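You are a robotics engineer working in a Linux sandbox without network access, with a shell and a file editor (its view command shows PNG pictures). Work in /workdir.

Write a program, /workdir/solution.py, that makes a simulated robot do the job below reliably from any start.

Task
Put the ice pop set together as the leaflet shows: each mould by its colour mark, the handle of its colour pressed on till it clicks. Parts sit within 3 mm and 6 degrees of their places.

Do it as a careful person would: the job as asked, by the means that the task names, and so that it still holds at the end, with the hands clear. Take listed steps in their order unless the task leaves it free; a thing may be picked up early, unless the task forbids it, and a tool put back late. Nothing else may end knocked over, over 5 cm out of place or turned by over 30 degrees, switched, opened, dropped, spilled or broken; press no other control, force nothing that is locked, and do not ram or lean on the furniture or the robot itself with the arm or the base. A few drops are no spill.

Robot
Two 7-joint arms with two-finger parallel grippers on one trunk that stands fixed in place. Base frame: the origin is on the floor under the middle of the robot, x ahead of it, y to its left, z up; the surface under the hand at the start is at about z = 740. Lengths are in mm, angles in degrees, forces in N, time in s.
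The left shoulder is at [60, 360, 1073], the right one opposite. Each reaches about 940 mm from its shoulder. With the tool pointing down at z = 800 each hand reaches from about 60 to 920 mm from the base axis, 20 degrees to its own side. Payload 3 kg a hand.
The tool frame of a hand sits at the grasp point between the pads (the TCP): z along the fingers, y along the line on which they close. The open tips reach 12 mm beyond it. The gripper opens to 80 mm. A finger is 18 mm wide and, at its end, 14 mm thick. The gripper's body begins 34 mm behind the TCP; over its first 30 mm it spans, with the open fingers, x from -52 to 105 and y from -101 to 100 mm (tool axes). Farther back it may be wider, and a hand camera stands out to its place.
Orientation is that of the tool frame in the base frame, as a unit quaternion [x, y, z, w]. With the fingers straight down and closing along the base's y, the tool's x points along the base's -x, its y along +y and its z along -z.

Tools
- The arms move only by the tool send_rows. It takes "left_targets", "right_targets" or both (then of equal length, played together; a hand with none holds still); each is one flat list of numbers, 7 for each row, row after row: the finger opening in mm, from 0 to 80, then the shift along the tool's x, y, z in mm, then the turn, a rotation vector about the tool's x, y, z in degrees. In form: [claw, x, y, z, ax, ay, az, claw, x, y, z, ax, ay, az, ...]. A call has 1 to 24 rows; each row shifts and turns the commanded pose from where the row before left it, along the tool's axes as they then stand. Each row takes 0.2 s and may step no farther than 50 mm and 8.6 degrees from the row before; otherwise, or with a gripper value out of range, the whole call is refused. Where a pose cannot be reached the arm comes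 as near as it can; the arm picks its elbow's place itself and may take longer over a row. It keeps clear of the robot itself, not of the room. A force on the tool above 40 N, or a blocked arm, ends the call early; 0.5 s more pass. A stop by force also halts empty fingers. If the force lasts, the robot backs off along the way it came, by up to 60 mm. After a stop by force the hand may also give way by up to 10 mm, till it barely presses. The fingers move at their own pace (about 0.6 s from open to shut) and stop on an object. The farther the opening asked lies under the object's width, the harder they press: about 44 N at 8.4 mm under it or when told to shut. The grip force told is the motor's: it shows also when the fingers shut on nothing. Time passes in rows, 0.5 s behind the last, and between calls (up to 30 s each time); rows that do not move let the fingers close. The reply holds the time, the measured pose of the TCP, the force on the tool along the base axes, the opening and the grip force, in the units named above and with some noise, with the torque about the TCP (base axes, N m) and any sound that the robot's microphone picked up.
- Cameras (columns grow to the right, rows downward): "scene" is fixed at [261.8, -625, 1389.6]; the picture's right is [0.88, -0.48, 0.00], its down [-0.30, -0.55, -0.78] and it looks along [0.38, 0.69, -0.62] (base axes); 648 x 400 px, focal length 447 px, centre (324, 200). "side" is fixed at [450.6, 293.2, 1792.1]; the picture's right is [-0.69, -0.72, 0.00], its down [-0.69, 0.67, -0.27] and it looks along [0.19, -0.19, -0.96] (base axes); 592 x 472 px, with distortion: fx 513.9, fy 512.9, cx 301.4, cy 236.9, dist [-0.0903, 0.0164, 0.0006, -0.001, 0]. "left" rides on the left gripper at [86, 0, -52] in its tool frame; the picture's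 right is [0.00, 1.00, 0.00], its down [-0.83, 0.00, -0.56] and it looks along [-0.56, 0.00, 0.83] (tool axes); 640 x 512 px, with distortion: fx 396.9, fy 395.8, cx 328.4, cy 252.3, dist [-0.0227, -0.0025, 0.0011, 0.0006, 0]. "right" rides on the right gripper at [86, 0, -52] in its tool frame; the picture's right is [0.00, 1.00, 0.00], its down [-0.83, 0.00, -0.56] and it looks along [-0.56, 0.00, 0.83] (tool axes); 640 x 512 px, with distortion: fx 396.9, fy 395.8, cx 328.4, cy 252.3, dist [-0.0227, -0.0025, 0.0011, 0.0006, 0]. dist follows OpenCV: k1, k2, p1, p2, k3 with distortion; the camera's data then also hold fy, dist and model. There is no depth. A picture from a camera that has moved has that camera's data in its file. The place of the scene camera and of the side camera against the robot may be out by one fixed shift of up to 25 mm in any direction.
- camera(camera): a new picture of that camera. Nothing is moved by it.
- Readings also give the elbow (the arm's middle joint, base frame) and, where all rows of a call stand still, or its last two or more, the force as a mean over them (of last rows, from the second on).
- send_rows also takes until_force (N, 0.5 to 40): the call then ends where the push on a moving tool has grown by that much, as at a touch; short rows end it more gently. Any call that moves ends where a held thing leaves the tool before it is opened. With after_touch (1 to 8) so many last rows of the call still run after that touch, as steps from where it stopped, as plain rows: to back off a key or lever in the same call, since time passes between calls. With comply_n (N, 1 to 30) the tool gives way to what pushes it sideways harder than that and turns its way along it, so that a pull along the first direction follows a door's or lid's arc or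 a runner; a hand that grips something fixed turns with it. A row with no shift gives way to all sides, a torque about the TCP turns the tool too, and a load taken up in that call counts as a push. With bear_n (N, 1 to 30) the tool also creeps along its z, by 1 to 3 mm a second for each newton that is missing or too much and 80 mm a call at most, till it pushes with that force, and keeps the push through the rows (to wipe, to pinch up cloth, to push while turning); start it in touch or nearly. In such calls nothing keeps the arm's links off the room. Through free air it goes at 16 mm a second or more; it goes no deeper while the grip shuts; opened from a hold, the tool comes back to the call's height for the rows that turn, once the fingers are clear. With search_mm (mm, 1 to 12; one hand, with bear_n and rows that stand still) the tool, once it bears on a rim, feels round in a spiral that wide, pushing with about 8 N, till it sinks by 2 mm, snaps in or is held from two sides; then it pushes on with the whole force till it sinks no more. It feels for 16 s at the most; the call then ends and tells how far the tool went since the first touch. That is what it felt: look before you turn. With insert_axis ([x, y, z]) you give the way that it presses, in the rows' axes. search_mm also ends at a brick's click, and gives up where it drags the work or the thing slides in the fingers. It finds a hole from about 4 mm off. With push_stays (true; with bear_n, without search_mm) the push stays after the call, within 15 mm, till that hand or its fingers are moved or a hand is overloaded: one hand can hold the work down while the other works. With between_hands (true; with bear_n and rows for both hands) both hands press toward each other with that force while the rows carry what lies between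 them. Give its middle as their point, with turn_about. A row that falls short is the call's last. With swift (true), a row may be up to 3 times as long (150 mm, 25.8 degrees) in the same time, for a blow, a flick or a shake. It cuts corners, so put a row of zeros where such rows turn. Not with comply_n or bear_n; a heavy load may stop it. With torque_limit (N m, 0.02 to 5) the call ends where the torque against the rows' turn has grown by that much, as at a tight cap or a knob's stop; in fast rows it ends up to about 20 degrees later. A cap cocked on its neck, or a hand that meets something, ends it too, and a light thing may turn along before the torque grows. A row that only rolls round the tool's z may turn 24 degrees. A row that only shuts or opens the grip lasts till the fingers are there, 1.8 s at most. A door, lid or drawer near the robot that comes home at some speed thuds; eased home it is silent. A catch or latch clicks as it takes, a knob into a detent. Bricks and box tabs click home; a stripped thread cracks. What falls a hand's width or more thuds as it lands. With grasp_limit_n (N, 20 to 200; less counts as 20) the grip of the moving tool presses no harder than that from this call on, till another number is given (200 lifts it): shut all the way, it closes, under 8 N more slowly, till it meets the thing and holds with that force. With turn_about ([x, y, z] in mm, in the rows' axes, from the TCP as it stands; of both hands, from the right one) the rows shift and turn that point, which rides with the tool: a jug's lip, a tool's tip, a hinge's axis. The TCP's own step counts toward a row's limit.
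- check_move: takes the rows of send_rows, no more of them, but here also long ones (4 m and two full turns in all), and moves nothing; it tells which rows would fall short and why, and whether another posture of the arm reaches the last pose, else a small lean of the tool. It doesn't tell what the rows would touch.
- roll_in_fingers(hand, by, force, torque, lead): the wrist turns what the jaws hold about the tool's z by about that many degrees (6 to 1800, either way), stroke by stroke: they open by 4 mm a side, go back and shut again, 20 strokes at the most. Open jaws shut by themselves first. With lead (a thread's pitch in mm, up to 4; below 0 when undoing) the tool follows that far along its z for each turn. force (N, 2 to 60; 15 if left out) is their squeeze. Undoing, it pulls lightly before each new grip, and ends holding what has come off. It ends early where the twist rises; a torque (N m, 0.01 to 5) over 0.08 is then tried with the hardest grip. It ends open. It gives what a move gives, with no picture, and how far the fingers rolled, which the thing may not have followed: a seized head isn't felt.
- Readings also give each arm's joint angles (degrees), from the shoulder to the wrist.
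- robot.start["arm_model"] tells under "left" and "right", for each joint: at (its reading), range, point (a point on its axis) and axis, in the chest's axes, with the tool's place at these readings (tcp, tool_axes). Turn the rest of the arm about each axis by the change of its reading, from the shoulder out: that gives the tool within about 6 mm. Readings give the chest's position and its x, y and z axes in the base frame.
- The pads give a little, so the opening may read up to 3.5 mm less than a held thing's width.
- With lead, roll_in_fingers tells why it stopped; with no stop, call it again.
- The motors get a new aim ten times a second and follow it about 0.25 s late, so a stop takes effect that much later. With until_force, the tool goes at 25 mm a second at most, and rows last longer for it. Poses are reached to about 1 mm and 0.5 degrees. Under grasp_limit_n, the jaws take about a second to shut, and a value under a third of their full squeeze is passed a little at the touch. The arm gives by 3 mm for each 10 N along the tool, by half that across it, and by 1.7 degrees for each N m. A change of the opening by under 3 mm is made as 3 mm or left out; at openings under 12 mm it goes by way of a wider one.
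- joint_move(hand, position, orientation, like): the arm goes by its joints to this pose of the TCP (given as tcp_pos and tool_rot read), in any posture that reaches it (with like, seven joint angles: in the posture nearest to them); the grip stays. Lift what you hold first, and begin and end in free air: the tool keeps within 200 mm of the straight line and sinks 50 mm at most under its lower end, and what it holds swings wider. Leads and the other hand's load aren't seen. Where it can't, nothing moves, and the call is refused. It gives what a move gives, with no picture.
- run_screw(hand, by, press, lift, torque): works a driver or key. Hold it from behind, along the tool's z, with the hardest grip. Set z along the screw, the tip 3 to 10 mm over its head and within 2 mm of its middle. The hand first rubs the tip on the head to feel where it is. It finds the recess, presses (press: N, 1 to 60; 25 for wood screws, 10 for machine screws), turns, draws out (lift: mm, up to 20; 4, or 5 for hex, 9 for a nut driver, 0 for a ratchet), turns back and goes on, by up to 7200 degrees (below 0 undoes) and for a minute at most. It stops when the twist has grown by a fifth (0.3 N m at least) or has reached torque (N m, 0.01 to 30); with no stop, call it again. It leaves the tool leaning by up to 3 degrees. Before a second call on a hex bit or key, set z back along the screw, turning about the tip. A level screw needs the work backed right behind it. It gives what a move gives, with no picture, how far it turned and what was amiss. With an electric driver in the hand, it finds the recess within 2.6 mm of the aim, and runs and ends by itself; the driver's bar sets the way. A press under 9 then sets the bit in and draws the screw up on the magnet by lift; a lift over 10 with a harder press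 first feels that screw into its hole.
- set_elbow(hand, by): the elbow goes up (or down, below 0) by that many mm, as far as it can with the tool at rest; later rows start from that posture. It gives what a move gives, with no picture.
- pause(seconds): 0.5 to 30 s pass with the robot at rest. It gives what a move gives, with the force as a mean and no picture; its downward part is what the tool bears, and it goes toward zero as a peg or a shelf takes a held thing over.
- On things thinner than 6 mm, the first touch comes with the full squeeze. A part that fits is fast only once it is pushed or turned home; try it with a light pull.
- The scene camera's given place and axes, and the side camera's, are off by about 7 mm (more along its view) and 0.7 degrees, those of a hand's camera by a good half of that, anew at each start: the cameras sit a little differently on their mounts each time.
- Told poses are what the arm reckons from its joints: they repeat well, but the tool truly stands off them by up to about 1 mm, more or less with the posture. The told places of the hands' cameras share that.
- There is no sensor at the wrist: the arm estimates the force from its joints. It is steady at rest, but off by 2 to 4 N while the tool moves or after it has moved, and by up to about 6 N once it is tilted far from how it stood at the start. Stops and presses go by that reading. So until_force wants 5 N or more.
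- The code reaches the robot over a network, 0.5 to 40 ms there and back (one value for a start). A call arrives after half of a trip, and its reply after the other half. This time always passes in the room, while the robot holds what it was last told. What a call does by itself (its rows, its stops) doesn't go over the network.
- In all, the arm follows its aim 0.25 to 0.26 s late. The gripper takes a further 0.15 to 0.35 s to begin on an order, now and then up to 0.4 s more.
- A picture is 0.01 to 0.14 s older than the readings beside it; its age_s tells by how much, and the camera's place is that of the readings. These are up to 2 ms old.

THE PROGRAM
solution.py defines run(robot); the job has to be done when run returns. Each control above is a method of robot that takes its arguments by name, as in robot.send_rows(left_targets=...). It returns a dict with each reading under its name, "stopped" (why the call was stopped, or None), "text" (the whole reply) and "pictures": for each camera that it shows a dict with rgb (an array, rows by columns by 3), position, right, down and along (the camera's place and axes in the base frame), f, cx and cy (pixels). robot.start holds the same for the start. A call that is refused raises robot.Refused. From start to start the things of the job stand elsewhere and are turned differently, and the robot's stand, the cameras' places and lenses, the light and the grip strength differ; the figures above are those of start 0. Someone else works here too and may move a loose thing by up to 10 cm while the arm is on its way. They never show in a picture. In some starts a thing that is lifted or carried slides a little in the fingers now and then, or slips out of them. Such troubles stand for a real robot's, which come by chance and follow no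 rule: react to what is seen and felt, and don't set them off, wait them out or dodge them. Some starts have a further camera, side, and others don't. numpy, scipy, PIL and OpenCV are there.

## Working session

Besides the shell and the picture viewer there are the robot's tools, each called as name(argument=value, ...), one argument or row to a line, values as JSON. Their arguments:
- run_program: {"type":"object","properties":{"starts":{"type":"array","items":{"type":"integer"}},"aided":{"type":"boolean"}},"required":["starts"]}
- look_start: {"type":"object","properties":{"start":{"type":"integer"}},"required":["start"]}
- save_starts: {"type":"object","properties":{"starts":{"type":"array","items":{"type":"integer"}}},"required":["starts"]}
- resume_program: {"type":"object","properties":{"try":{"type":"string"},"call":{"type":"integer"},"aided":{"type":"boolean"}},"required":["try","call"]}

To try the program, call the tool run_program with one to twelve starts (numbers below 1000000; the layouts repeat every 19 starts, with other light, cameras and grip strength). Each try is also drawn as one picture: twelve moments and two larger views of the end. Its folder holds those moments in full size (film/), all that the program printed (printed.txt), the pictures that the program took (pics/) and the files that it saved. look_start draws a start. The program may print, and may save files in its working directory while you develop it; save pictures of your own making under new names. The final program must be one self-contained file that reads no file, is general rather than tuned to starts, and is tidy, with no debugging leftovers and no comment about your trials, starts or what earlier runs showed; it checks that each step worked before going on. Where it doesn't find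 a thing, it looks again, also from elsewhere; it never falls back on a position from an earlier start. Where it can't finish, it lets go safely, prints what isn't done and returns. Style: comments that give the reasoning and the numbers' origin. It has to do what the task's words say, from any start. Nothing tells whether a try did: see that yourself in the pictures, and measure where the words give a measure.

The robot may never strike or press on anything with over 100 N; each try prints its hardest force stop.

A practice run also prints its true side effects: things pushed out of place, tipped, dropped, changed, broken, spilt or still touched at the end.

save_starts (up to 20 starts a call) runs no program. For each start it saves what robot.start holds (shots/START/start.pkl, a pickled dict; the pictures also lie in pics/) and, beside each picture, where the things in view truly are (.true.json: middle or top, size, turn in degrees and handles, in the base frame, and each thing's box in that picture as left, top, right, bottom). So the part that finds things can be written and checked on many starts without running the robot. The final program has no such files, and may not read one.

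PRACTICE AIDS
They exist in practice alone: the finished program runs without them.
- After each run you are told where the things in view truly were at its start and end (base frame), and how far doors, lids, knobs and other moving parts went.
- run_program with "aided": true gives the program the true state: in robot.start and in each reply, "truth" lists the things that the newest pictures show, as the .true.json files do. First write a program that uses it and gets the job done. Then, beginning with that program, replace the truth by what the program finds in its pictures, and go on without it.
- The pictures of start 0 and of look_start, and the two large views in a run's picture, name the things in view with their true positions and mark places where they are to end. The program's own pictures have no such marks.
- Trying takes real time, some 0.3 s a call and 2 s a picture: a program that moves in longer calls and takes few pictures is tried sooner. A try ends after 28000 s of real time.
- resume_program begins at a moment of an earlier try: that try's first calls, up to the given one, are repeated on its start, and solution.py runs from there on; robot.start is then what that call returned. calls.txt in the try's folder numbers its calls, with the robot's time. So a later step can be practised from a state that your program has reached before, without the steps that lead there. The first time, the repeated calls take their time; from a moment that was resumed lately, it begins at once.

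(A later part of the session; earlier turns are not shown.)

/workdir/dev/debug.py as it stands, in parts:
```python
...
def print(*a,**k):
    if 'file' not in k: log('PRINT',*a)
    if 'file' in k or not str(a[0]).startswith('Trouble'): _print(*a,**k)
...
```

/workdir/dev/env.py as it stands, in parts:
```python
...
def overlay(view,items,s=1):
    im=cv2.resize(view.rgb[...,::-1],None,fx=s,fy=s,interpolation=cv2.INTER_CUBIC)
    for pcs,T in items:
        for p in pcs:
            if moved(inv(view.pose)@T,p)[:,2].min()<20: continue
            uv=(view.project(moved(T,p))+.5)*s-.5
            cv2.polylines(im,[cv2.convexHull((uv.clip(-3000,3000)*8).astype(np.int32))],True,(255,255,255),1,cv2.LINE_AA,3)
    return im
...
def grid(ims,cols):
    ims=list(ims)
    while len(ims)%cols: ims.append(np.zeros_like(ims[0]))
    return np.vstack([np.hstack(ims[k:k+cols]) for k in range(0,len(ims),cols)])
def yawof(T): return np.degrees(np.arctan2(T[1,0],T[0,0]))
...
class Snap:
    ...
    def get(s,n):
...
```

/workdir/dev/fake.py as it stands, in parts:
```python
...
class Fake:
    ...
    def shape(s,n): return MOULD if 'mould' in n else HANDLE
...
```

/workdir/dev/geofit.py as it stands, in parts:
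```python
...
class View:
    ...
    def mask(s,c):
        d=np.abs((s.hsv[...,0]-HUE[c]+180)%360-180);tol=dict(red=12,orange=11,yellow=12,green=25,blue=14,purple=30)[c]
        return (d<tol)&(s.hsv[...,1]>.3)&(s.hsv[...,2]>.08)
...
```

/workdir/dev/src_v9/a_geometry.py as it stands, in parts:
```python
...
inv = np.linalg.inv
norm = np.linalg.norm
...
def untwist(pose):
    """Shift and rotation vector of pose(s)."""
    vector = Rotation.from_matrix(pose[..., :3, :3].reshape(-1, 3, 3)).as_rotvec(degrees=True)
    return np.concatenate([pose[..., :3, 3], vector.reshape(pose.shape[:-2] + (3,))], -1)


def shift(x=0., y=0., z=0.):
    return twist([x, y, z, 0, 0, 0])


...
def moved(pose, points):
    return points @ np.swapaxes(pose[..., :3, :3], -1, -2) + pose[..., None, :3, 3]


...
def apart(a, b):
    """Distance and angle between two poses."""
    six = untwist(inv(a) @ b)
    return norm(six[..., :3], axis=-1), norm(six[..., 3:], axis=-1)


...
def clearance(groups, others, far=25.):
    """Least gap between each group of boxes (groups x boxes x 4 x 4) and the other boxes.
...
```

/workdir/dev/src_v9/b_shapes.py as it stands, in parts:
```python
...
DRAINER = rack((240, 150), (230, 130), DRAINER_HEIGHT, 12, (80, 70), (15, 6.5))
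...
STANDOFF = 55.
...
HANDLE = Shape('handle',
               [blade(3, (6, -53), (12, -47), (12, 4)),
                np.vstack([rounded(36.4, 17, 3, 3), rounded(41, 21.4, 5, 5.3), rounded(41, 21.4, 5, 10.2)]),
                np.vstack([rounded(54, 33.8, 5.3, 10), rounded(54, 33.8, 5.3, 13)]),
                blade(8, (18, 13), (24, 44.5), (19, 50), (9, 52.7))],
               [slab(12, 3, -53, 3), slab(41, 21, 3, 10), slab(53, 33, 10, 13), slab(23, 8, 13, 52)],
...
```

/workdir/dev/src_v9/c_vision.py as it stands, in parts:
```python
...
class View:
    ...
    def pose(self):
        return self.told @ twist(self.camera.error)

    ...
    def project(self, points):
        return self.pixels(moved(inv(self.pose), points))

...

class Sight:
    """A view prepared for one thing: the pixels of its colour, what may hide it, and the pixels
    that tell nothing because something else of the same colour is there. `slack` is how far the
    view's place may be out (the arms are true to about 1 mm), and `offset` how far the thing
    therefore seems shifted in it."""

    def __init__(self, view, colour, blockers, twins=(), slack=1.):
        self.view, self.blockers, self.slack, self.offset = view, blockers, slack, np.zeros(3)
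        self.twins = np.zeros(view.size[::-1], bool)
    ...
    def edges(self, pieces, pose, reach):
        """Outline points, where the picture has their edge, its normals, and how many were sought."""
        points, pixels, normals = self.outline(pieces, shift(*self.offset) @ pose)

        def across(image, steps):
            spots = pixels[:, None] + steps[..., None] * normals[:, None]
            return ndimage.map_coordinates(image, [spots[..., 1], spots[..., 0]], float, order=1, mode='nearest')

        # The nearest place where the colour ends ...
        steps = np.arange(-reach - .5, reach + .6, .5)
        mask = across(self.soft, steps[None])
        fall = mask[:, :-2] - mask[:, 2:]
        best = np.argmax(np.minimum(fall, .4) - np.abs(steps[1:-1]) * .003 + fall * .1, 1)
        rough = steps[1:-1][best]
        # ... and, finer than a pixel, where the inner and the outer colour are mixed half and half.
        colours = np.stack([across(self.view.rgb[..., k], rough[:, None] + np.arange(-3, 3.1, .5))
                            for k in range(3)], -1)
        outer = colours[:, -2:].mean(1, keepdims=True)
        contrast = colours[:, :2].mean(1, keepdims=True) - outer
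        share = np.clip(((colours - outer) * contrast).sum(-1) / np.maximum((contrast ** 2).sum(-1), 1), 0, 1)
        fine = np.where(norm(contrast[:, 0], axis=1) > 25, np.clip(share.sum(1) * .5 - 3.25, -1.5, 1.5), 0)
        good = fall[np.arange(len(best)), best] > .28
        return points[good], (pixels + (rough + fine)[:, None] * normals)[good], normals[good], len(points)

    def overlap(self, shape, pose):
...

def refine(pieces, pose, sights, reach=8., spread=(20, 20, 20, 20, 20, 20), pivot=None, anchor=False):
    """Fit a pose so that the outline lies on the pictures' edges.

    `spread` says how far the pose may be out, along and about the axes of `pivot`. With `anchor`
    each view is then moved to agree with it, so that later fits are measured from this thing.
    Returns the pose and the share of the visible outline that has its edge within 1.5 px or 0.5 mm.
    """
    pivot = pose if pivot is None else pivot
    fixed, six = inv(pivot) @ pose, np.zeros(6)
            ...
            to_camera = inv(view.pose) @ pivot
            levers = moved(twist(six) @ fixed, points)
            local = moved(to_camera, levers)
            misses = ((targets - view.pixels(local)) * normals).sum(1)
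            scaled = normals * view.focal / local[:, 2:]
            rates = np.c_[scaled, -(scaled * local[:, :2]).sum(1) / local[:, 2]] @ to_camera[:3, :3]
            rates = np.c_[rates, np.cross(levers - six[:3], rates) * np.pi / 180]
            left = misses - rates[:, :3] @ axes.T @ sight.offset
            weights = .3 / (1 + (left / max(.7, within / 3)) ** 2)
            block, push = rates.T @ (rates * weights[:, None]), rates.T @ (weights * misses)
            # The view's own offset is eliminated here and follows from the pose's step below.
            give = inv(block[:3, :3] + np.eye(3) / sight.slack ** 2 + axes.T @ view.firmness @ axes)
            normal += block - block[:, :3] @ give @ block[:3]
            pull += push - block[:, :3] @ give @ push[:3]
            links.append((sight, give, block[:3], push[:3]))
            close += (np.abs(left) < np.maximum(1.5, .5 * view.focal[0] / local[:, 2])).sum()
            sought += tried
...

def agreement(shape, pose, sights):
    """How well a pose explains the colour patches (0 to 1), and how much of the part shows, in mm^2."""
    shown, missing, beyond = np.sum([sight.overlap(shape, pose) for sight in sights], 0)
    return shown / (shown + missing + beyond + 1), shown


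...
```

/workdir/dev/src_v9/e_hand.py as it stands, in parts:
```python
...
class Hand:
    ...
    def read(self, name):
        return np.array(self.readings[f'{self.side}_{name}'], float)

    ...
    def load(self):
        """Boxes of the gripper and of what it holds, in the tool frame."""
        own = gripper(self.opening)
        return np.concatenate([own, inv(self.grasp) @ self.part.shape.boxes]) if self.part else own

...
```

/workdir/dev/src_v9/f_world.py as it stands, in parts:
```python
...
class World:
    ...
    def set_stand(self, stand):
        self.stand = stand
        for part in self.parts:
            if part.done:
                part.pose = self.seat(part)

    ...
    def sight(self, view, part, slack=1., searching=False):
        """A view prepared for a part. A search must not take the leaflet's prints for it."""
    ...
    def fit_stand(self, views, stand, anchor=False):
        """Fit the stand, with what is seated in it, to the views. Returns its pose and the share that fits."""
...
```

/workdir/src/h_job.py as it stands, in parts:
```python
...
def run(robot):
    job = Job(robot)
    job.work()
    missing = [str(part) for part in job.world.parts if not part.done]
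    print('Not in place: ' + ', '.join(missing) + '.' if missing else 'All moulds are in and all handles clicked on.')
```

```bash
cd /workdir; cat dev/t5.py | head -40; cat dev/fake.py
```

```text
exec(open('dev/env.py').read())
fix=pickle.load(open('my/fix.pkl','rb'));leaf=pickle.load(open('my/leaf.pkl','rb'));PP={**pickle.load(open('my/parts0.pkl','rb')),**pickle.load(open('my/parts1.pkl','rb'))}
class Mock:
    class Refused(Exception): pass
def setq(h,q):
    T=h.arm.tools(q[None])[0];h.readings.update({h.side+'_joint angles':q,h.side+'_tcp_pos':T[:3,3],h.side+'_tool_rot':Rotation.from_matrix(T[:3,:3]).as_quat()})
def setw(h,w): h.readings[h.side+'_gripper_width']=w
def go(h,q,tag):
    r=h.route(q)
    if r is None: print('   NO ROUTE',tag,h.side)
    setq(h,q)
def mv(h,T):
    q,ok=h.arm.solve(T[None],h.joints[None],ease=0);setq(h,q[0])
    if not ok[0]: print('   line unreachable')
def desc(g,w): return 'w%.0f z%.0f lean%.0f'%(w,g[2,3],np.degrees(np.arccos(np.clip(-g[2,2],-1,1))))
for f in sorted(fix)[int(sys.argv[1])::int(sys.argv[2])]:
    r=Mock();r.start=pickle.load(open(f,'rb'))['start'];job=Job(r);w=job.world
    w.stand,w.drainer,_,w.holes=fix[f];w.leaflet=leaf[f];w.unseen=[]
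    for p in w.parts: p.pose=PP[f][p.colour,p.shape.name]
    w.lay_tray()
    for h in job.hands: setq(h,h.home_posture)
    print(f,w.stand[:2,3],yawof(w.stand).round())
    for p in w.parts:
        t=time.time();pl=plan_pick(job.hands,p)
        if pl is None: print(' ',p,'NO PICK');p.pose=None;continue
        h=pl.hand;go(h.other,h.other.home_posture,'park');setw(h,pl.opening);go(h,pl.posture,'pick');T=p.pose@pl.grasp
        s='%-14s tilt%3.0f c%.1f %s[%s sk%.0f out%s]'%(p,0,0,'','',0,'') if 0 else f'{str(p):14} tilt{np.degrees(np.arccos(p.pose[2,2])):3.0f} c{pl.cost:.1f} {h.side[0].upper()}[{desc(pl.square,pl.width)} sk{apart(pl.square,pl.grasp)[1]:.0f} out{pl.way_out[0][:3,3].round()}]'
        mv(h,T);mv(h,pl.way_out[1]@T);h.part,h.grasp,p.pose=p,pl.square,None;setw(h,pl.width)
        for k in range(6):
            (cost,),(rel,),(q,)=plan_placing(h,p,h.grasp[None],np.array([h.opening]))
            m=plan_hand_over(h,cost) if cost>1.5 else None
            if m:
                o=h.other;go(o,o.home_posture,'park');go(h,m.holding,'give');setw(o,m.take.width+PLAY);go(o,m.coming,'take');mv(o,m.pose@m.take.pose);mv(h,h.pose@shift(z=-55))
                setw(o,m.take.width);o.part,o.grasp,h.part=p,m.take.pose,None;h=o;s+=f' -> {h.side[0].upper()}[{desc(h.grasp,h.opening)}]@{m.pose[2,3]:.0f}'
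            elif np.isfinite(cost):
                go(h.other,h.other.home_posture,'park');go(h,q,'place');s+=f' place c{cost:.1f} gap{rel[2,3]-70-p.shape.seat:.0f}';break
            else: s+=' STUCK';break
        h.part=None;p.done=True;p.pose=w.seat(p);setw(h,80);print(' ',s,'t%.0f'%(time.time()-t),flush=True)
"""Kinematic stand-in for the robot, drawn from the program's own model: fake.py RUN [event ...]
events: N:stand:dx,dy,yaw   N:drainer:dx,dy,yaw   N:colour_kind:dx,dy,yaw   N:slip   N:end   (N = call number)"""
import sys,pickle,os
from scipy.spatial import ConvexHull
code=open('/workdir/solution.py').read();RUN=sys.argv[1]
start0,_=pickle.load(open(f'/workdir/runs/{RUN}/rec.pkl','rb'));snap=pickle.load(open(f'/workdir/runs/{RUN}/snap.pkl','rb'))
E=next(e for e in snap if 'pick' in e['why']);EVENTS=[a.split(':') for a in sys.argv[2:]]
os.makedirs('/tmp/fake',exist_ok=True);os.chdir('/tmp/fake');os.system('rm -rf pics;mkdir pics')
exec(compile(code,'solution.py','exec'))
RGB=dict(red=(200,30,30),orange=(230,120,20),yellow=(220,190,30),green=(40,150,40),blue=(30,100,210),purple=(130,50,170))
_F={}
def faces(p):
    k=p.tobytes()
    if k not in _F:
        h=ConvexHull(p);eq=np.unique(h.equations.round(4),axis=0);out=[]
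        for e in eq:
            q=p[np.abs(p@e[:3]+e[3])<2e-2];c=q.mean(0);u=unit(q[0]-c);out.append(q[np.argsort(np.arctan2((q-c)@np.cross(e[:3],u),(q-c)@u))])
        _F[k]=out
    return _F[k]
def render(cam,items):
    f,cx,cy=397.,328.,252.;Z=np.zeros((512,640),np.float32);I=np.full((512,640,3),90,np.uint8);back=inv(cam)
    for p,T,col in items:
        M=back@T;mid=moved(M,p.mean(0)[None])[0]
        for q in faces(p):
            q=moved(M,q);n=unit(np.cross(q[1]-q[0],q[2]-q[0]));n*=np.sign(n@(q[0]-mid));d=n@q[0]
            if d>=0 or q[:,2].max()<10: continue
            if q[:,2].min()<10:
                r=[]
                for a,b in zip(q,np.roll(q,-1,0)):
                    if a[2]>=10: r.append(a)
                    if (a[2]>=10)!=(b[2]>=10): r.append(a+(b-a)*(10-a[2])/(b[2]-a[2]))
                q=np.array(r)
            uv=q[:,:2]/q[:,2:]*f+[cx,cy];lo=np.clip(np.floor(uv.min(0)),0,[640,512]).astype(int);hi=np.clip(np.ceil(uv.max(0))+1,0,[640,512]).astype(int)
            if (hi<=lo).any(): continue
            x,y=np.arange(lo[0],hi[0],dtype=np.float32)[None],np.arange(lo[1],hi[1],dtype=np.float32)[:,None]
            e=np.roll(uv,-1,0)-uv;s=np.sign((uv[:,0]*e[:,1]-uv[:,1]*e[:,0]).sum());m=True
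            for a,b in zip(uv,e): m=m&(s*(b[0]*(y-a[1])-b[1]*(x-a[0]))>=0)
            z=(n[0]*(x-cx)/f+n[1]*(y-cy)/f+n[2])/d;sl=np.s_[lo[1]:hi[1],lo[0]:hi[0]];m=m&(z>Z[sl])
            Z[sl][m]=z[m];I[sl][m]=np.array(col)*(.75+.25*(cam[:3,:3]@n)[2])
    return dict(rgb=cv2.GaussianBlur(I,(0,0),.6),f=f,cx=cx,cy=cy,position=cam[:3,3],right=cam[:3,0],down=cam[:3,1],along=cam[:3,2])
class Fake:
    class Refused(Exception): pass
    def __init__(s):
        s.start=dict(start0);s.start.pop('truth',None);s.n=0;s.rng=np.random.default_rng(1)
        s.stand,s.drainer,s.leaflet,s.holes=E['stand'],E['drainer'],E['leaflet'],E['holes']
        s.P={n:T for n,T,_ in E['parts']};s.lying=[T for n,T in s.P.items() if 'handle' in n and T[2,3]<770]
        s.H={h:SimpleNamespace(arm=Kinematics(start0,h),q=np.array(start0[h+'_joint angles']),w=80.,held=None,T=frame(Rotation.from_quat(start0[h+'_tool_rot']).as_matrix().T,start0[h+'_tcp_pos'])) for h in('left','right')}
    def shape(s,n): return MOULD if 'mould' in n else HANDLE
    def seat(s,n): return s.stand@shift(*s.holes[n.split()[0]])@shift(z=s.shape(n).seat)
    def drop(s,h):
        n=h.held[0];h.held=None;T=s.P[n];seat=s.seat(n)
        if any(o.held and o.held[0]==n for o in s.H.values()): return
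        if norm(T[:2,3]-seat[:2,3])<5 and T[2,3]-seat[2,3]<40: s.P[n]=seat;return
        base=s.lying[0] if 'handle' in n else shift(z=753)@turn(x=90)
        others=np.concatenate([s.stand@STAND,s.drainer@DRAINER]+[U@s.shape(m).boxes for m,U in s.P.items() if m!=n])
        for r in range(0,400,3):
            U=turn(z=s.rng.uniform(0,360))@base;U[:2,3]=T[:2,3]+s.rng.uniform(-r,r,2)
            if clearance((U@s.shape(n).boxes)[None],others)[0]>0: break
        s.P[n]=U;log('FAKE dropped',n,U[:3,3])
    def move(s,h,T,q=None):
        h.T=T;h.q=h.arm.solve(T[None],(h.q if q is None else q)[None],ease=0,rounds=8)[0][0]
        if h.held: s.P[h.held[0]]=T@h.held[1]
    def reply(s,stopped=None,text=''):
        s.n+=1
        for ev in list(EVENTS):
            if int(ev[0])>s.n: continue
            if ev[1]=='end': log('FAKE end');raise SystemExit
            if ev[1]=='slip':
                h=next((h for h in s.H.values() if h.held),None)
                if not h: continue
                s.drop(h);h.w=0.
            else:
                dx,dy,yaw=map(float,ev[2].split(','));name=ev[1].replace('_',' ');T=s.P[name] if name in s.P else getattr(s,name)
                M=shift(*T[:3,3]+[dx,dy,0])@turn(z=yaw)@shift(*-T[:3,3])
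                if name in s.P: s.P[name]=M@T
                else:
                    for n,U in s.P.items():
                        if (np.abs(moved(inv(T),U[None,:3,3])[0])<[110,55,110]).all() and U[2,3]>785: s.P[n]=M@U
                    setattr(s,name,M@T)
            log('FAKE event',ev);EVENTS.remove(ev)
        o=dict(stopped=stopped,text=text,pictures={},clock=s.n)
        for k,h in s.H.items(): o.update({k+'_tcp_pos':h.T[:3,3],k+'_tool_rot':Rotation.from_matrix(h.T[:3,:3]).as_quat(),k+'_joint angles':h.q,k+'_gripper_width':h.w,k+'_finger_force':0,k+'_contact_force':[0,0,0]})
        return o
    def joint_move(s,hand,position,orientation,like):
        s.move(s.H[hand],frame(Rotation.from_quat(orientation).as_matrix().T,position),np.array(like));return s.reply()
    def send_rows(s,until_force=None,**a):
        (k,rows),=a.items();h=s.H[k.split('_')[0]]
        for row in np.reshape(rows,(-1,7)):
            if row[0]>h.w:
                h.held and s.drop(h);h.w=row[0]
            elif row[0]<h.w and not h.held:
                ws=np.arange(h.w,row[0],-.5);h.w=row[0]
                for n,U in s.P.items():
                    if norm(U[:3,3]-h.T[:3,3])<70 and row[0]==0:
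                        room=[clearance(h.T@gripper(ws)[:,j:j+3],U@s.shape(n).boxes) for j in(0,3)];hit=np.flatnonzero(room[0]+room[1]<0)
                        if len(hit): h.w=ws[hit[0]];h.held=(n,inv(h.T)@U)
            s.move(h,h.T@twist(row[1:]))
            if until_force and h.held and 'handle' in h.held[0] and apart(s.P[h.held[0]],s.seat(h.held[0]))[0]<3 and s.P[h.held[0]][2,3]<s.seat(h.held[0])[2,3]: return s.reply('force','heard: snap')
        return s.reply()
    def camera(s,camera):
        items=[(CUBE,b,(125,125,125)) for b in ROOM[:1]]+[(CUBE,s.leaflet@BOARD@box(-210,210,0,297,-3,0),(240,235,220))]
        for T,B,c in((s.stand,STAND,(235,235,230)),(s.drainer,DRAINER,(70,72,78))): items+=[(CUBE,T@b,c if k else(20,130,145)) for k,b in enumerate(B)]
        items+=[(CUBE,s.stand@shift(*MARKS[norm(HOLES-p,axis=1).argmin()])@slab(28,8,0,.2),RGB[c]) for c,p in s.holes.items()]
        items+=[(p,T,RGB[n.split()[0]]) for n,T in s.P.items() for p in s.shape(n).pieces]
        for k,h in s.H.items(): items+=[(CUBE,b,(150,150,150)) for b in(h.T@gripper(h.w)[:6] if k==camera else h.T@gripper(h.w))]
        pic=render(s.H[camera].T@HAND_CAMERA,items);o=s.reply();o['pictures']={camera:pic};cv2.imwrite('pics/%03d_x.png'%s.n,pic['rgb'][...,::-1]);return o
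F=Fake();run(F)
sys.stdout.write('in place: %d\n'%sum(change(T,F.seat(n))<3 for n,T in F.P.items()))
```

```bash
cd /workdir; cat > dev/t20.py <<'E'
exec(open('dev/env.py').read())
for run,n,name,skew in(('010_start116',414,'green handle',16),('010_start112',307,'red handle',16)):
    S=Snap(run);w,v,P=S.get(n);p=P[name]
    tool=v.tool@shift(z=STANDOFF);g=inv(p.pose)@tool
    L=HANDLE.grasps;d,a=apart(g,L.pose);k=(d+np.abs(a-16)).argmin();print(run,d[k],a[k],L.pose[k][:3,3])
    sq=tool@inv(L.pose[k])
    D=w.drainer@DRAINER
    for z in(0,10,20,30,40,50,60):
        print(z,[ (clearance((shift(z=z)@T@HANDLE.boxes)[None],D[1:])[0]).round(1) for T in(p.pose,sq)])
    print(moved(inv(w.drainer)@p.pose,np.array([[0,0,-53],[0,0,53.]])),moved(inv(w.drainer)@sq,np.array([[0,0,-53],[0,0,53.]])))
    print(w.drainer[:3,3],yawof(w.drainer),v.truth['handle drainer'])
E
OMP_NUM_THREADS=1 python dev/t20.py
```

```text
010_start116 1.420290173422633 16.04591358850086 [-27.2   4.2   8. ]
0 [np.float64(19.0), np.float64(25.0)]
10 [np.float64(9.0), np.float64(21.4)]
20 [np.float64(4.0), np.float64(12.1)]
30 [np.float64(3.8), np.float64(2.1)]
40 [np.float64(7.2), np.float64(-3.6)]
50 [np.float64(13.1), np.float64(2.3)]
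60 [np.float64(12.7), np.float64(12.2)]
[[ -2.9  74.2  33.6]
 [-92.4 122.9   4.3]] [[-11.5  66.   20.5]
 [-92.7 133.7  12.3]]
[ 682.4 -229.9  740. ] 80.895569362215 {'name': 'handle drainer', 'centre': [682.0, -229.0, 773.0], 'size': [240.0, 150.0, 66.0], 'yaw': -99.0, 'tilt': 0, 'foot_top_z': [740.0, 806.0]}
010_start112 2.396060452236821 15.908358467948176 [-27.2   4.2   8. ]
0 [np.float64(5.6), np.float64(-3.8)]
10 [np.float64(5.6), np.float64(-3.8)]
20 [np.float64(5.6), np.float64(-3.8)]
30 [np.float64(5.6), np.float64(-3.8)]
40 [np.float64(9.4), np.float64(-3.8)]
50 [np.float64(12.5), np.float64(3.9)]
60 [np.float64(12.5), np.float64(13.8)]
[[-126.4  -20.1   35. ]
 [-161.1 -115.7    5.1]] [[-116.3  -26.5   22.3]
 [-170.7 -117.1   13.5]]
[ 728.7 -193.3  740.1] 98.69495925533988 {'name': 'handle drainer', 'centre': [728.0, -193.0, 773.0], 'size': [240.0, 150.0, 66.0], 'yaw': -81.0, 'tilt': 0, 'foot_top_z': [740.0, 806.0]}
```

```bash
cd /workdir; sed -n 1,75p runs/010_start114/log.txt | cut -c1-200
```

```text
[   6    8.2    9]       photo left
[   6    8.2   23]       stand share 0.92 [ 1.5 -0.7 -0.1 -0.  -0.   0.8] TRUE-err [2.6 0.7]
[  10   16.2   30]       photo left
[  14   20.9   36]       photo left
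[  14   20.9   37]       stand share 0.88 [-1.1  1.6 -0.2  0.  -0.  -0. ] TRUE-err [0.8 0.1]
[  14   20.9   37]    camera error [0.86, 0.62, -1.98, 0.14, 0.21, -0.12]
[  14   20.9   38]       stand share 0.95 [ 0. -0.  0.  0. -0. -0.] TRUE-err [0.2 0.5]
[  17   23.8   42]       photo left
[  20   26.8   46]       photo left
[  26   34.8   53]       photo right
[  26   34.8   69]       stand share 0.96 [ 0.4 -0.7 -0.   0.  -0.  -0.8] TRUE-err [-0.2  2.2]
[  30   41.9   75]       photo right
[  34   46.9   81]       photo right
[  34   46.9   82]       stand share 0.97 [ 0.2 -1.7 -0.   0.1 -0.   0. ] TRUE-err [1.5 1.9]
[  34   46.9   82]    camera error [4.13, 0.78, -0.84, 0.07, -0.47, 0.01]
[  34   46.9   82]       stand share 0.94 [ 0.1 -0.1  0.   0.  -0.  -0. ] TRUE-err [0.7 2.1]
[  34   46.9   82] LEARN_DRAINER
[  37   50.3   87]       photo right
[  37   50.3   94]       drainer share 0.41 [966.6  77.1]
[  41   56.4   99]       photo right
[  41   56.4  103]       drainer share 0.41 [966.6  77.1]
[  46   64.3  110]       photo right
[  46   64.3  112] PRINT Trouble: no camera gets there.
[  55   79.5  125]       photo left
[  55   79.5  137]       stand share 0.87 [ 1.  -0.3  0.   0.  -0.   0.9] TRUE-err [-0.4  0.4]
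[  59   86.7  145]       photo left
[  64   93.8  152]       photo left
[  64   93.8  153]       stand share 0.97 [ 0.2 -0.4  0.   0.  -0.  -0. ] TRUE-err [-0.   0.4]
[  64   93.8  154]    camera error [1.31, 0.75, -1.94, 0.16, 0.16, -0.06]
[  64   93.8  155]       stand share 0.97 [ 0.  0. -0.  0. -0. -0.] TRUE-err [-0.1  0.5]
[  67   97.4  160]       photo left
[  70  100.2  165]       photo left
[  76  108.4  173]       photo right
[  76  108.4  190]       stand share 0.83 [-0.4  0.9  0.   0.  -0.  -0.9] TRUE-err [0.5 1.9]
[  80  116.3  197]       photo right
[  84  121.4  202]       photo right
[  84  121.4  203]       stand share 0.97 [ 0.2 -0.2 -0.   0.  -0.  -0.1] TRUE-err [0.8 2. ]
[  84  121.4  203]    camera error [3.94, 0.54, -1.02, 0.04, -0.41, -0.01]
[  84  121.4  204]       stand share 0.97 [ 0.1 -0.1  0.   0.  -0.  -0. ] TRUE-err [0.8 2. ]
[  84  121.4  204] LEARN_DRAINER
[  87  125.5  209]       photo right
[  87  125.5  218]       drainer share 0.39 [961.6  54.1]
[  91  131.8  225]       photo right
[  91  131.8  233]       drainer share 0.64 [ 679.6 -211.4]
[  95  138.6  239]       photo right
[  99  143.7  245]       photo right
[  99  143.7  255]       drainer share 0.85 [ 679.2 -210.7]
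[  99  143.7  256]       drainer share 0.85 [ 679.2 -210.7]
[  99  143.7  282]       fit mould views 10 score 0.96 moved 8.8
[  99  143.7  282]    rest yellow mould [638.4 298.8 757.5]  TRUE-err [ 1.4  0.8 -0.5] tilt 84/84 
[  99  143.7  289]       fit mould views 7 score 0.90 moved 10.9
[  99  143.7  289]    rest orange mould [721.7 476.7 758.1]  TRUE-err [1.7 0.7 0.1] tilt 84/84 
[  99  143.7  297]       fit mould views 6 score 0.96 moved 7.5
[  99  143.7  297]    rest red mould [624.  377.3 757.8]  TRUE-err [ 1.   1.3 -0.2] tilt 84/84 
[  99  143.7  303]       fit mould views 7 score 0.92 moved 6.3
[  99  143.7  303]    rest purple mould [736.2 398.2 757.9]  TRUE-err [ 1.2  1.2 -0.1] tilt 84/84 
[  99  143.7  305]       fit mould views 6 score 0.95 moved 5.1
[  99  143.7  305]    rest blue mould [609.6 456.3 758.4]  TRUE-err [1.6 1.3 0.4] tilt 84/84 
[  99  143.7  307]       fit mould views 9 score 0.95 moved 9.9
[  99  143.7  307]    rest green mould [750.5 320.  757.5]  TRUE-err [ 1.5  1.  -0.5] tilt 84/84 
[  99  143.7  309]       fit handle views 10 score 0.97 moved 1.3
[  99  143.7  309]    rest yellow handle [ 713.6 -130.9  803.3]  TRUE-err [0.6 1.1 0.3] tilt 1/0 
[  99  143.7  311]       fit handle views 7 score 0.94 moved 5.4
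[  99  143.7  311]    rest orange handle [ 599.2 -344.3  759.4]  TRUE-err [1.2 0.7 0.4] tilt 106/106 
[  99  143.7  314]       fit handle views 8 score 0.99 moved 3.4
[  99  143.7  314]    rest red handle [ 713.2 -291.   803.7]  TRUE-err [0.2 1.  0.7] tilt 0/0 
[  99  143.7  319]       fit handle views 12 score 0.91 moved 8.6
[  99  143.7  319]    rest purple handle [ 609.8 -123.5  762. ]  TRUE-err [ 0.8  1.5 -1. ] tilt 100/100 
[  99  143.7  323]       fit handle views 9 score 0.95 moved 3.6
[  99  143.7  323]    rest blue handle [ 713.6 -211.   803.4]  TRUE-err [0.6 1.  0.4] tilt 1/0 
[  99  143.7  326]       fit handle views 9 score 0.99 moved 1.4
[  99  143.7  326]    rest green handle [ 643.5 -211.1  803.3]  TRUE-err [0.5 0.9 0.3] tilt 0/0 
[  99  143.7  338] PICK yellow mould right w46 p[ 0. 10. 44.] lean45 skew 0 cost 2.6 out [ 0.  0. 55.]
[ 106  182.5  360]       photo right
[ 106  182.5  360]       fit mould views 1 score 0.88 moved 6.4
```

```bash
cd /workdir; for s in 117 119; do echo == $s; grep -n -B14 -A16 "did not go home" runs/010_start$s/log.txt | cut -c1-220; done; grep -h "grasp True" runs/010_start*/log.txt | wc -l
```

```text
== 117
52-[  59  109.6  274]       photo left
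53-[  59  109.6  274]       fit mould views 1 score 0.99 moved 3.8
54-[  61  114.3  277]    grip True opening 45.5 of 46 force 25.9 at [ 0.4  0.3 -0.2 -0.1  0.3  0. ] F [-2.3 -1.3  1.2]
55-[  64  118.3  282]       photo left
56-[  64  118.3  282]       fit mould views 1 score 0.96 moved 0.7
57-[  64  118.3  282]    held left TRUE-err [ 0.5 -0.  -0.3] tilt 84/84
58-[  64  118.3  283] PLACE yellow mould left w46 p[ 0. 14. 38.] lean75 gap 14
59-[  68  125.2  295]    watch (array([ 803.6, -160.9,  943.7]), [-0.68, 0.72, -0.17], 'along jaws -0.83')
60-[  73  132.2  303]       photo left
61-[  74  132.2  306]       photo right
62-[  74  132.2  307]       stand share 0.94 [-0.  -0.1  0.1  0.   0.   0.1] TRUE-err [0.9 0.9]
63-[  74  132.2  312]       fit mould views 2 score 0.88 moved 5.3
64-[  74  132.2  312]    grasp True left change [-0.  -1.3 -0.8  1.3  2.7  1.4] TRUE-err [-1.6  2.6  1. ] tilt 3/1
65-[  76  137.7  316]    .. send_rows ['left_targets'] stopped: stopped in row 13 (left hand): the force on the tool changed by as much as  [] [-2.4, -0.8, 2.5] [-2.4, -1.2, -0.8]
66:[  78  140.7  320] PRINT Trouble: the yellow mould did not go home.
67-[  78  140.7  320] PLACE yellow mould left w46 p[-1. 13. 37.] lean72 gap 14
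68-[  84  148.2  332]    watch (array([ 803.5, -161. ,  943.7]), [-0.68, 0.72, -0.17], 'along jaws -0.84')
69-[  89  155.4  339]       photo left
70-[  90  155.4  340]       photo right
71-[  90  155.4  341]       stand share 0.93 [-0.1  0.6  0.1  0.   0.   0.1] TRUE-err [0.8 0.3]
72-[  90  155.4  341]       fit mould views 2 score 0.91 moved 4.8
73-[  90  155.4  341]    grasp True left change [-0.1 -0.   0.8 -1.  -3.3 -1.6] TRUE-err [-0.8  1.3 -0.1] tilt 4/4
74-[  96  166.1  350]       photo left
75-[  97  166.1  351]       photo right
76-[  97  166.1  352]       fit mould views 2 score 0.93 moved 1.6
77-[  97  166.1  352]    rest yellow mould [586.9  83.1 793.3] done TRUE-err [-0.1  1.1  0.3] tilt 1/0 off seat [ 0.2 -0.7  0.  -1.1 -0.2 -0.2]
78-[  97  166.1  367] PICK orange mould left w46 p[ 0. 12. 41.] lean60 skew 0 cost 0.8 out [ 0.  0. 55.]
79-[ 107  184.4  378]       photo left
80-[ 107  184.4  378]       fit mould views 1 score 1.00 moved 7.2
81-[ 109  189.1  381]    grip True opening 45.5 of 46 force 25.6 at [ 0.1 -0.4  0.4 -0.1  0.1  0.1] F [-2.2 -0.6  0.2]
82-[ 112  192.9  385]       photo left
== 119
87-[ 115  198.8  412]       photo left
88-[ 115  198.8  412]       fit mould views 1 score 0.99 moved 3.2
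89-[ 117  203.1  415]    grip True opening 45.6 of 46 force 33.6 at [-0.3 -0.1  0.6  0.1 -0.2  0. ] F [2.6 1.9 1.6]
90-[ 120  207.1  422]       photo left
91-[ 120  207.1  422]       fit mould views 1 score 0.91 moved 0.4
92-[ 120  207.1  422]    held left TRUE-err [ 0.3  2.2 -2.1] tilt 84/84
93-[ 120  207.1  422] PLACE red mould left w46 p[ 0. 14. 38.] lean75 gap 26
94-[ 124  212.8  428]    watch (array([623.1, -53.1, 985.7]), [0.65, 0.65, -0.4], 'along jaws -0.88')
95-[ 127  216.8  434]       photo left
96-[ 128  216.8  435]       photo right
97-[ 128  216.8  435]       stand share 0.96 [ 0.4 -0.3  0.   0.  -0.   0. ] TRUE-err [1.5 1.5]
98-[ 128  216.8  437]       fit mould views 2 score 0.81 moved 3.3
99-[ 128  216.8  437]    grasp True left change [-1.3  0.1 -2.2 -1.1  3.5 -0.1] TRUE-err [ 0.8 -1.4  0.2] tilt 4/1
100-[ 130  222.2  442]    .. send_rows ['left_targets'] stopped: stopped in row 13 (left hand): the force on the tool changed by as much as  [] [0.0, 1.3, 6.0] [0.4, -1.5, 0.0]
101:[ 132  225.2  445] PRINT Trouble: the red mould did not go home.
102-[ 132  225.2  445] PLACE red mould left w45 p[ 0. 11. 38.] lean71 gap 20
103-[ 136  229.8  454]    watch (array([650.3, -84.7, 973.4]), [0.5, 0.79, -0.36], 'along jaws -0.83')
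104-[ 139  233.8  459]       photo left
105-[ 140  233.8  461]       photo right
106-[ 140  233.8  461]       stand share 0.96 [-0.2  0.3  0.1 -0.  -0.  -0. ] TRUE-err [1.2 1.6]
107-[ 140  233.8  462]       fit mould views 2 score 0.86 moved 5.6
108-[ 140  233.8  462]    grasp True left change [ 0.7 -0.3  0.5  1.2 -3.9  1.5] TRUE-err [ 1.1  1.6 -0.2] tilt 4/5
109-[ 146  245.3  472]       photo left
110-[ 147  245.3  473]       photo right
111-[ 147  245.3  474]       fit mould views 2 score 0.99 moved 1.2
112-[ 147  245.3  474]    rest red mould [787.4 111.8 793.2] done TRUE-err [1.4 1.8 0.2] tilt 0/0 off seat [ 0.5  0.5  0.1  0.1 -0.4  0.5]
113-[ 147  245.3  487] PICK purple mould left w46 p[ 0. 14. 34.] lean90 skew 0 cost 0.9 out [ 0.  0. 55.]
114-[ 154  259.6  496]       photo left
115-[ 154  259.6  496]       fit mould views 1 score 0.98 moved 1.0
116-[ 156  264.0  499]    grip True opening 45.1 of 46 force 33.0 at [-0.2  0.2 -0.5  0.2  0.1 -0.2] F [3.1 0.8 1.8]
117-[ 159  267.8  504]       photo left
192
```

```bash
cd /workdir; cat dev/s1.py; cat > dev/t21.py <<'E'
exec(open('dev/env.py').read())
ims=[]
for run,ns in(('010_start117',(73,74)),('010_start119',(127,128))):
    S=Snap(run)
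    for n in ns:
        w,v,P=S.get(n);p,T=v.loads[0]
        c=v.project(T[None,:3,3])[0].astype(int)
        s=w.sight(v,p)
        im=overlay(v,[(p.shape.pieces,T)],3);raw=cv2.resize(v.rgb[...,::-1],None,fx=3,fy=3,interpolation=cv2.INTER_CUBIC);m=cv2.resize(s.mask.astype(np.uint8)*255,None,fx=3,fy=3,interpolation=0)
        cs,_=cv2.findContours(m,cv2.RETR_LIST,cv2.CHAIN_APPROX_NONE);cv2.drawContours(raw,cs,-1,(255,0,255),1)
        r=110 if n%2==0 else 190
        if run.endswith('119'): r=110 if n==128 else 190
        for i in(im,raw):
            i=cv2.copyMakeBorder(i,900,900,900,900,0);ims.append(cv2.resize(i[900+3*(c[1]-r):900+3*(c[1]+r),900+3*(c[0]-r):900+3*(c[0]+r)],(480,480),interpolation=cv2.INTER_AREA))
cv2.imwrite('my/t21.png',grid(ims,4))
E
OMP_NUM_THREADS=1 python dev/t21.py
```

```text
exec(open('dev/env.py').read())
S=Snap(sys.argv[1]);ims=[]
for n in map(int,sys.argv[2:]):
    n=min(S.by,key=lambda m:abs(m-n))
    w,v,P=S.get(n);ims.append(show(w,v))
cv2.imwrite('my/s1.png',grid(ims,2 if len(ims)<5 else 3))
```

View /workdir/my/t21.png

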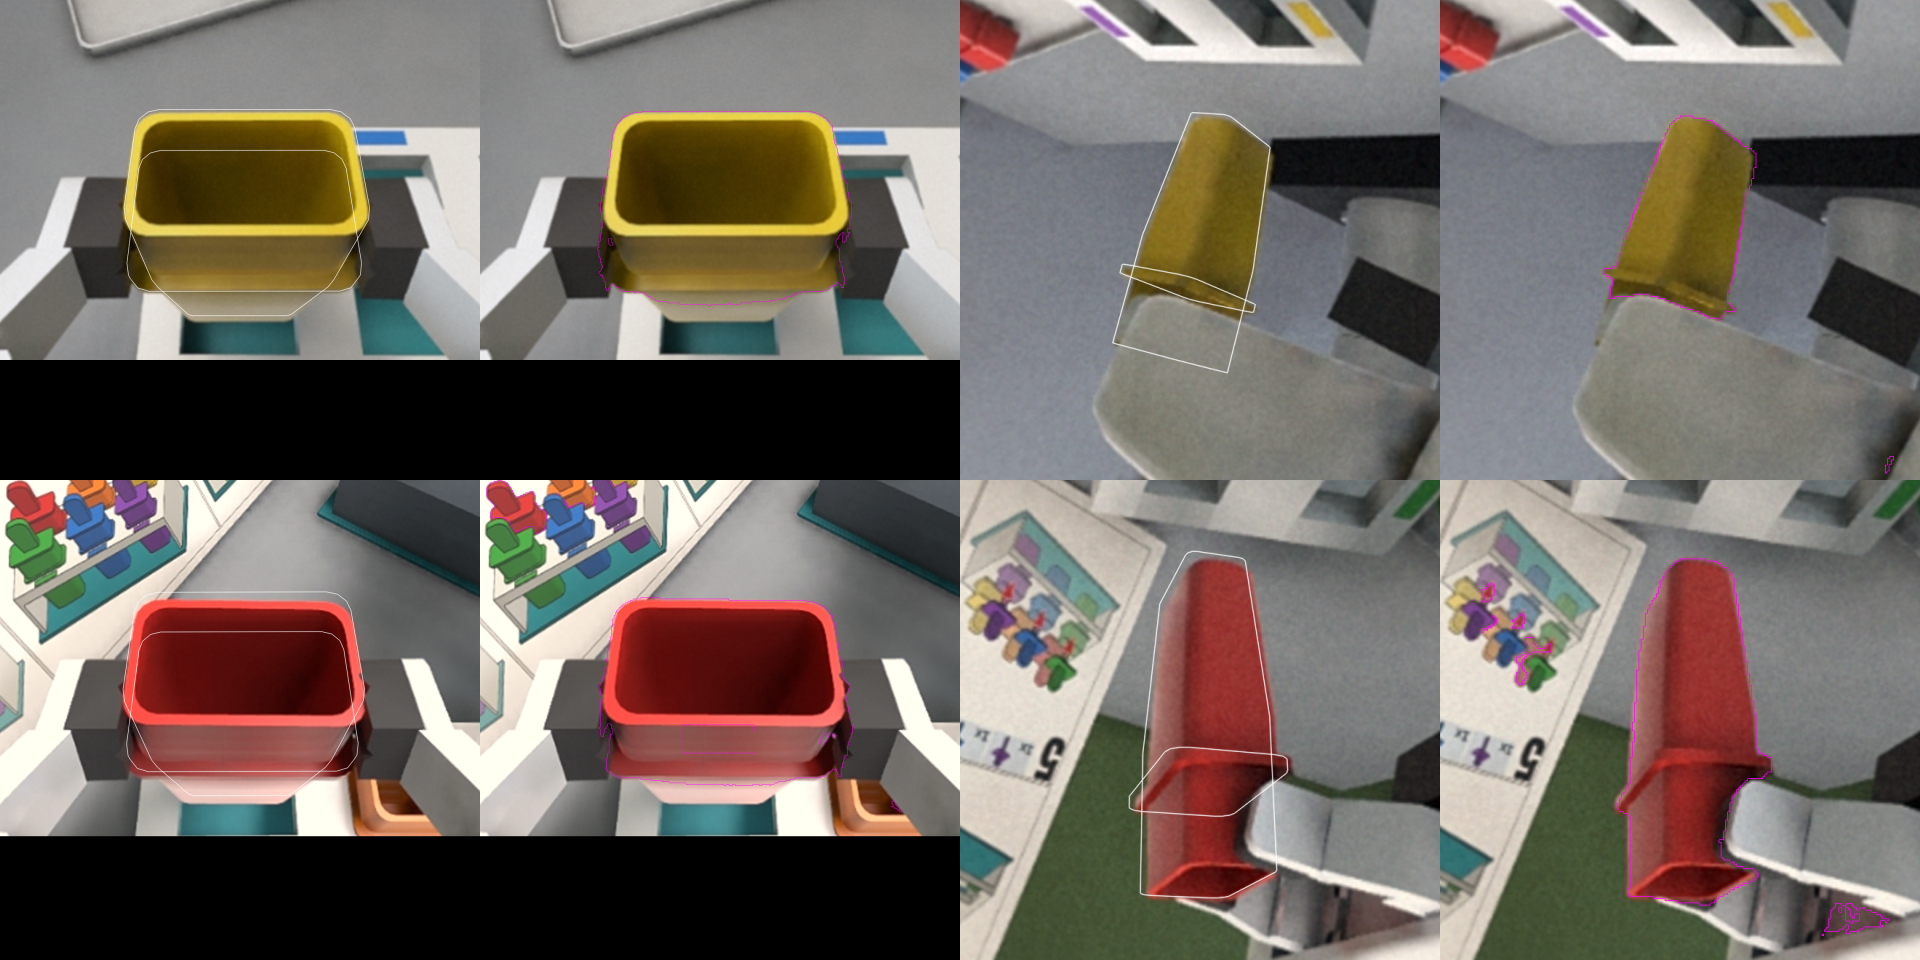

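```bash
cd /workdir; cat > dev/t22.py <<'E'
exec(open('dev/env.py').read())
src=open('src/c_vision.py').read()
a=src.index('def refine(');b=src.index('def agreement(')
exec(src[a:b].replace('weights = .3 /','weights = getattr(sight,"trust",1)*.3 /'))
out=[]
for run in sorted(glob.glob('runs/010_start*'))[int(sys.argv[1]):int(sys.argv[2])]:
    S=Snap(run[5:])
    for k,e in enumerate(S.d[:-1]):
        f=S.d[k+1]
        if 'place' in e['why'] and e['held']!='None' and f['n']==e['n']+1 and f['loads']:
            w,v,P=S.get(e['n']);_,u,_=S.get(f['n']);part,T0=v.loads[0];u.loads=v.loads
            stand,share=w.fit_stand([v,u],w.stand,anchor=True);w.set_stand(stand)
            t=v.truth[str(part)];ts=v.truth['stand'];row=[run[-3:],e['n'],str(part),t['tilt'],np.degrees(np.arccos(T0[2,2]))]
            res=[]
            for trust in(1,.2,.04,1e-4):
                sights=[w.sight(x,part,1.5) for x in(v,u)];sights[0].trust=trust
                T,_=refine(part.shape.pieces,T0,sights,reach=18,spread=(6,1.5,6,4,12,4),pivot=v.tool)
                err=T[:3,3]-t['centre']-np.r_[stand[:2,3]-ts['centre'][:2],0]
                res.append(np.r_[err,np.degrees(np.arccos(min(1,T[2,2])))-t['tilt'],untwist(inv(v.tool)@T@inv(T0)@v.tool)])
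            out.append((row,np.array(res)))
            print(*row[:4],'%.1f'%row[4],'|'.join(' %s'%r[:4] for r in res),flush=True)
pickle.dump(out,open('my/t22_%s.pkl'%sys.argv[1],'wb'))
E
OMP_NUM_THREADS=1 timeout 570 python dev/t22.py 0 12 > my/t22.txt; tail -3 my/t22.txt; grep -E "^(117 73|119 127)" my/t22.txt; wc -l my/t22.txt
```

```text
120 418 purple handle 0 0.3  [-0.1 -0.7 -0.1  1. ]| [-0.2 -0.7  0.1  1.2]| [-0.2 -0.7  0.2  1.3]| [-0.1 -0.5  0.2  1.2]
120 448 blue handle 0 0.2  [-1.4 -0.1 -1.6  0.2]| [-1.2  0.  -0.8  0.5]| [-1.2  0.3 -0.7  0.9]| [-1.2  0.8 -0.5  1. ]
120 478 green handle 1 0.1  [ 0.2 -1.2 -0.1  0.6]| [ 0.3 -1.1 -0.2  0.6]| [ 0.3 -1.  -0.6  0.7]| [-0.4 -0.3 -0.3  0.7]
117 73 yellow mould 1 0.1  [-2.5  1.7  1.   2.3]| [-1.9  0.4 -0.1  0.2]| [-1.6 -0.  -0.  -0.1]| [-1.  -0.7  0.2 -0.2]
119 127 red mould 1 0.1  [-0.8 -2.8  0.3  2.7]| [ 1.1  0.2 -0.6  1.4]| [ 1.4  0.4 -0.6  2. ]| [ 1.4  0.4 -0.5  1.4]
142 my/t22.txt/workdir/dev/t22.py:13: RuntimeWarning: invalid value encountered in arccos
  t=v.truth[str(part)];ts=v.truth['stand'];row=[run[-3:],e['n'],str(part),t['tilt'],np.degrees(np.arccos(T0[2,2]))]
```

```bash
cd /workdir; cat > dev/t23.py <<'E'
import pickle,numpy as np
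np.set_printoptions(suppress=True,precision=2,linewidth=200)
o=pickle.load(open('my/t22_0.pkl','rb'))
for kind in('mould','handle'):
    R=np.array([r for row,r in o if kind in row[2]]);print(kind,len(R))
    for k in range(4):
        xy=np.linalg.norm(R[:,k,:2],axis=1)
        print('  xy rms %.2f max %.1f  z rms %.2f  tilt err rms %.2f max %.1f'%(np.sqrt((xy**2).mean()),xy.max(),np.sqrt((R[:,k,2]**2).mean()),np.sqrt((R[:,k,3]**2).mean()),np.abs(R[:,k,3]).max()),'change rms',np.sqrt((R[:,k,4:]**2).mean(0)))
    print([row[3] for row,r in o if kind in row[2]])
E
python dev/t23.py
```

```text
mould 69
  xy rms 1.22 max 3.3  z rms 0.72  tilt err rms 1.07 max 4.9 change rms [0.98 1.04 1.23 0.81 1.56 0.82]
  xy rms 1.33 max 3.5  z rms 0.64  tilt err rms 1.10 max 2.8 change rms [0.96 0.91 1.1  1.16 1.62 1.2 ]
  xy rms 1.60 max 3.6  z rms 0.65  tilt err rms 1.35 max 5.8 change rms [0.96 0.8  1.09 1.61 1.81 1.22]
  xy rms 1.80 max 4.3  z rms 0.64  tilt err rms 1.39 max 6.8 change rms [0.97 0.88 1.15 1.7  1.83 1.09]
[0, 1, 0, 1, 1, 0, 0, 0, 1, 1, 0, 0, 1, 0, 1, 0, 1, 0, 0, 0, 1, 1, 0, 1, 1, 1, 1, 8, 1, 1, 1, 4, 1, 1, 1, 1, 1, 0, 1, 2, 1, 1, 1, 1, 4, 0, 0, 1, 1, 0, 1, 0, 0, 0, 1, 1, 2, 1, 1, 5, 1, 1, 0, 0, 0, 1, 0, 1, 0]
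handle 73
  xy rms 0.97 max 1.6  z rms 0.65  tilt err rms 0.52 max 1.3 change rms [1.11 0.78 2.31 0.36 1.07 0.41]
  xy rms 1.00 max 1.6  z rms 0.62  tilt err rms 0.49 max 1.2 change rms [1.19 0.73 2.36 0.38 1.08 0.52]
  xy rms 1.03 max 1.8  z rms 0.61  tilt err rms 0.50 max 1.3 change rms [1.25 0.67 2.45 0.46 1.17 0.77]
  xy rms 1.22 max 2.4  z rms 0.61  tilt err rms 0.61 max 1.3 change rms [1.31 0.63 2.51 0.64 1.2  1.06]
[0, 1, 0, 0, 1, 2, 2, 2, 1, 1, 2, 1, 2, 0, 1, 1, 2, 2, 2, 0, 0, 0, 2, 0, 1, 0, 0, 0, 2, 1, 1, 0, 0, 1, 0, 0, 2, 2, 0, 1, 1, 2, 1, 1, 0, 1, 4, 1, 0, 2, 1, 0, 0, 1, 0, 0, 1, 0, 0, 1, 1, 2, 0, 0, 1, 0, 0, 0, 0, 1, 0, 0, 1]
```

```bash
cd /workdir; cat > dev/t22.py <<'E'
exec(open('dev/env.py').read())
src=open('src/c_vision.py').read()
a=src.index('class Sight');b=src.index('def agreement(')
exec(src[a:b].replace('weights = .3 /','weights = getattr(sight,"trust",1)*.3 /').replace('best] > .28\n','best] > .28\n        good &= norm(contrast[:, 0], axis=1) > CONTRAST\n'))
out=[];CONTRAST=0
for run in sorted(glob.glob('runs/010_start*'))[int(sys.argv[1]):int(sys.argv[2])]:
    S=Snap(run[5:])
    for k,e in enumerate(S.d[:-1]):
        f=S.d[k+1]
        if 'place' in e['why'] and 'mould' in e['held'] and f['n']==e['n']+1 and f['loads']:
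            CONTRAST=0
            w,v,P=S.get(e['n']);_,u,_=S.get(f['n']);part,T0=v.loads[0];u.loads=v.loads
            stand,share=w.fit_stand([v,u],w.stand,anchor=True);w.set_stand(stand)
            t=v.truth[str(part)];ts=v.truth['stand'];row=[run[-3:],e['n'],str(part),t['tilt'],np.degrees(np.arccos(min(1,T0[2,2])))]
            res=[]
            for trust,CONTRAST,sq in((1,25,4),(1,40,4),(.4,25,4),(.4,25,.5),(.4,0,.5),(1,25,.5)):
                sights=[w.sight(x,part,1.5) for x in(v,u)];sights[0].trust=trust
                T,sh=refine(part.shape.pieces,T0,sights,reach=18,spread=(6,1.5,6,sq,12,sq),pivot=v.tool)
                err=T[:3,3]-t['centre']-np.r_[stand[:2,3]-ts['centre'][:2],0]
                res.append(np.r_[err,np.degrees(np.arccos(min(1,T[2,2])))-t['tilt'],untwist(inv(v.tool)@T@inv(T0)@v.tool),sh])
            out.append((row,np.array(res)))
            print(*row[:4],'%.1f'%row[4],'|'.join(' %s'%r[:4] for r in res),flush=True)
pickle.dump(out,open('my/t22_%s.pkl'%sys.argv[1],'wb'))
E
OMP_NUM_THREADS=1 timeout 570 python dev/t22.py 0 12 > my/t22.txt; grep -E "^(117 73|119 127)" my/t22.txt; sed -i "s/range(4)/range(6)/;s/('mould','handle')/('mould',)/" dev/t23.py; python dev/t23.py
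```

```text
117 73 yellow mould 1 0.1  [-2.8  1.9  0.8  2.6]| [-1.7  0.5  0.  -0.3]| [-3.3  2.3  0.2  3.3]| [-1.6  0.3  0.  -0.7]| [-1.6  0.4  0.2 -0.5]| [-2.   1.2  1.6  1.8]
119 127 red mould 1 0.1  [-0.8 -2.9  0.3  2.7]| [-0.8 -2.9  0.3  2.7]| [ 0.7 -0.2 -0.3  0.8]| [ 0.1 -0.8 -0.1 -0.4]| [ 0.1 -0.8 -0.1 -0.4]| [-0.7 -2.7  0.3  2.6]
mould 69
  xy rms 1.25 max 3.4  z rms 0.72  tilt err rms 1.08 max 5.1 change rms [0.97 1.04 1.24 0.82 1.56 0.83 0.83]
  xy rms 1.21 max 3.5  z rms 0.69  tilt err rms 1.03 max 4.9 change rms [0.99 1.06 1.22 0.84 1.5  0.81 0.8 ]
  xy rms 1.27 max 4.0  z rms 0.64  tilt err rms 1.02 max 3.3 change rms [0.98 0.96 1.11 1.06 1.53 1.06 0.83]
  xy rms 1.10 max 2.4  z rms 0.69  tilt err rms 0.62 max 1.7 change rms [0.95 1.06 1.2  0.38 1.36 0.34 0.83]
  xy rms 1.12 max 2.4  z rms 0.69  tilt err rms 0.62 max 1.7 change rms [0.95 1.06 1.2  0.39 1.37 0.34 0.84]
  xy rms 1.19 max 3.5  z rms 0.75  tilt err rms 0.95 max 4.1 change rms [0.96 1.09 1.27 0.45 1.53 0.37 0.83]
[0, 1, 0, 1, 1, 0, 0, 0, 1, 1, 0, 0, 1, 0, 1, 0, 1, 0, 0, 0, 1, 1, 0, 1, 1, 1, 1, 8, 1, 1, 1, 4, 1, 1, 1, 1, 1, 0, 1, 2, 1, 1, 1, 1, 4, 0, 0, 1, 1, 0, 1, 0, 0, 0, 1, 1, 2, 1, 1, 5, 1, 1, 0, 0, 0, 1, 0, 1, 0]
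```

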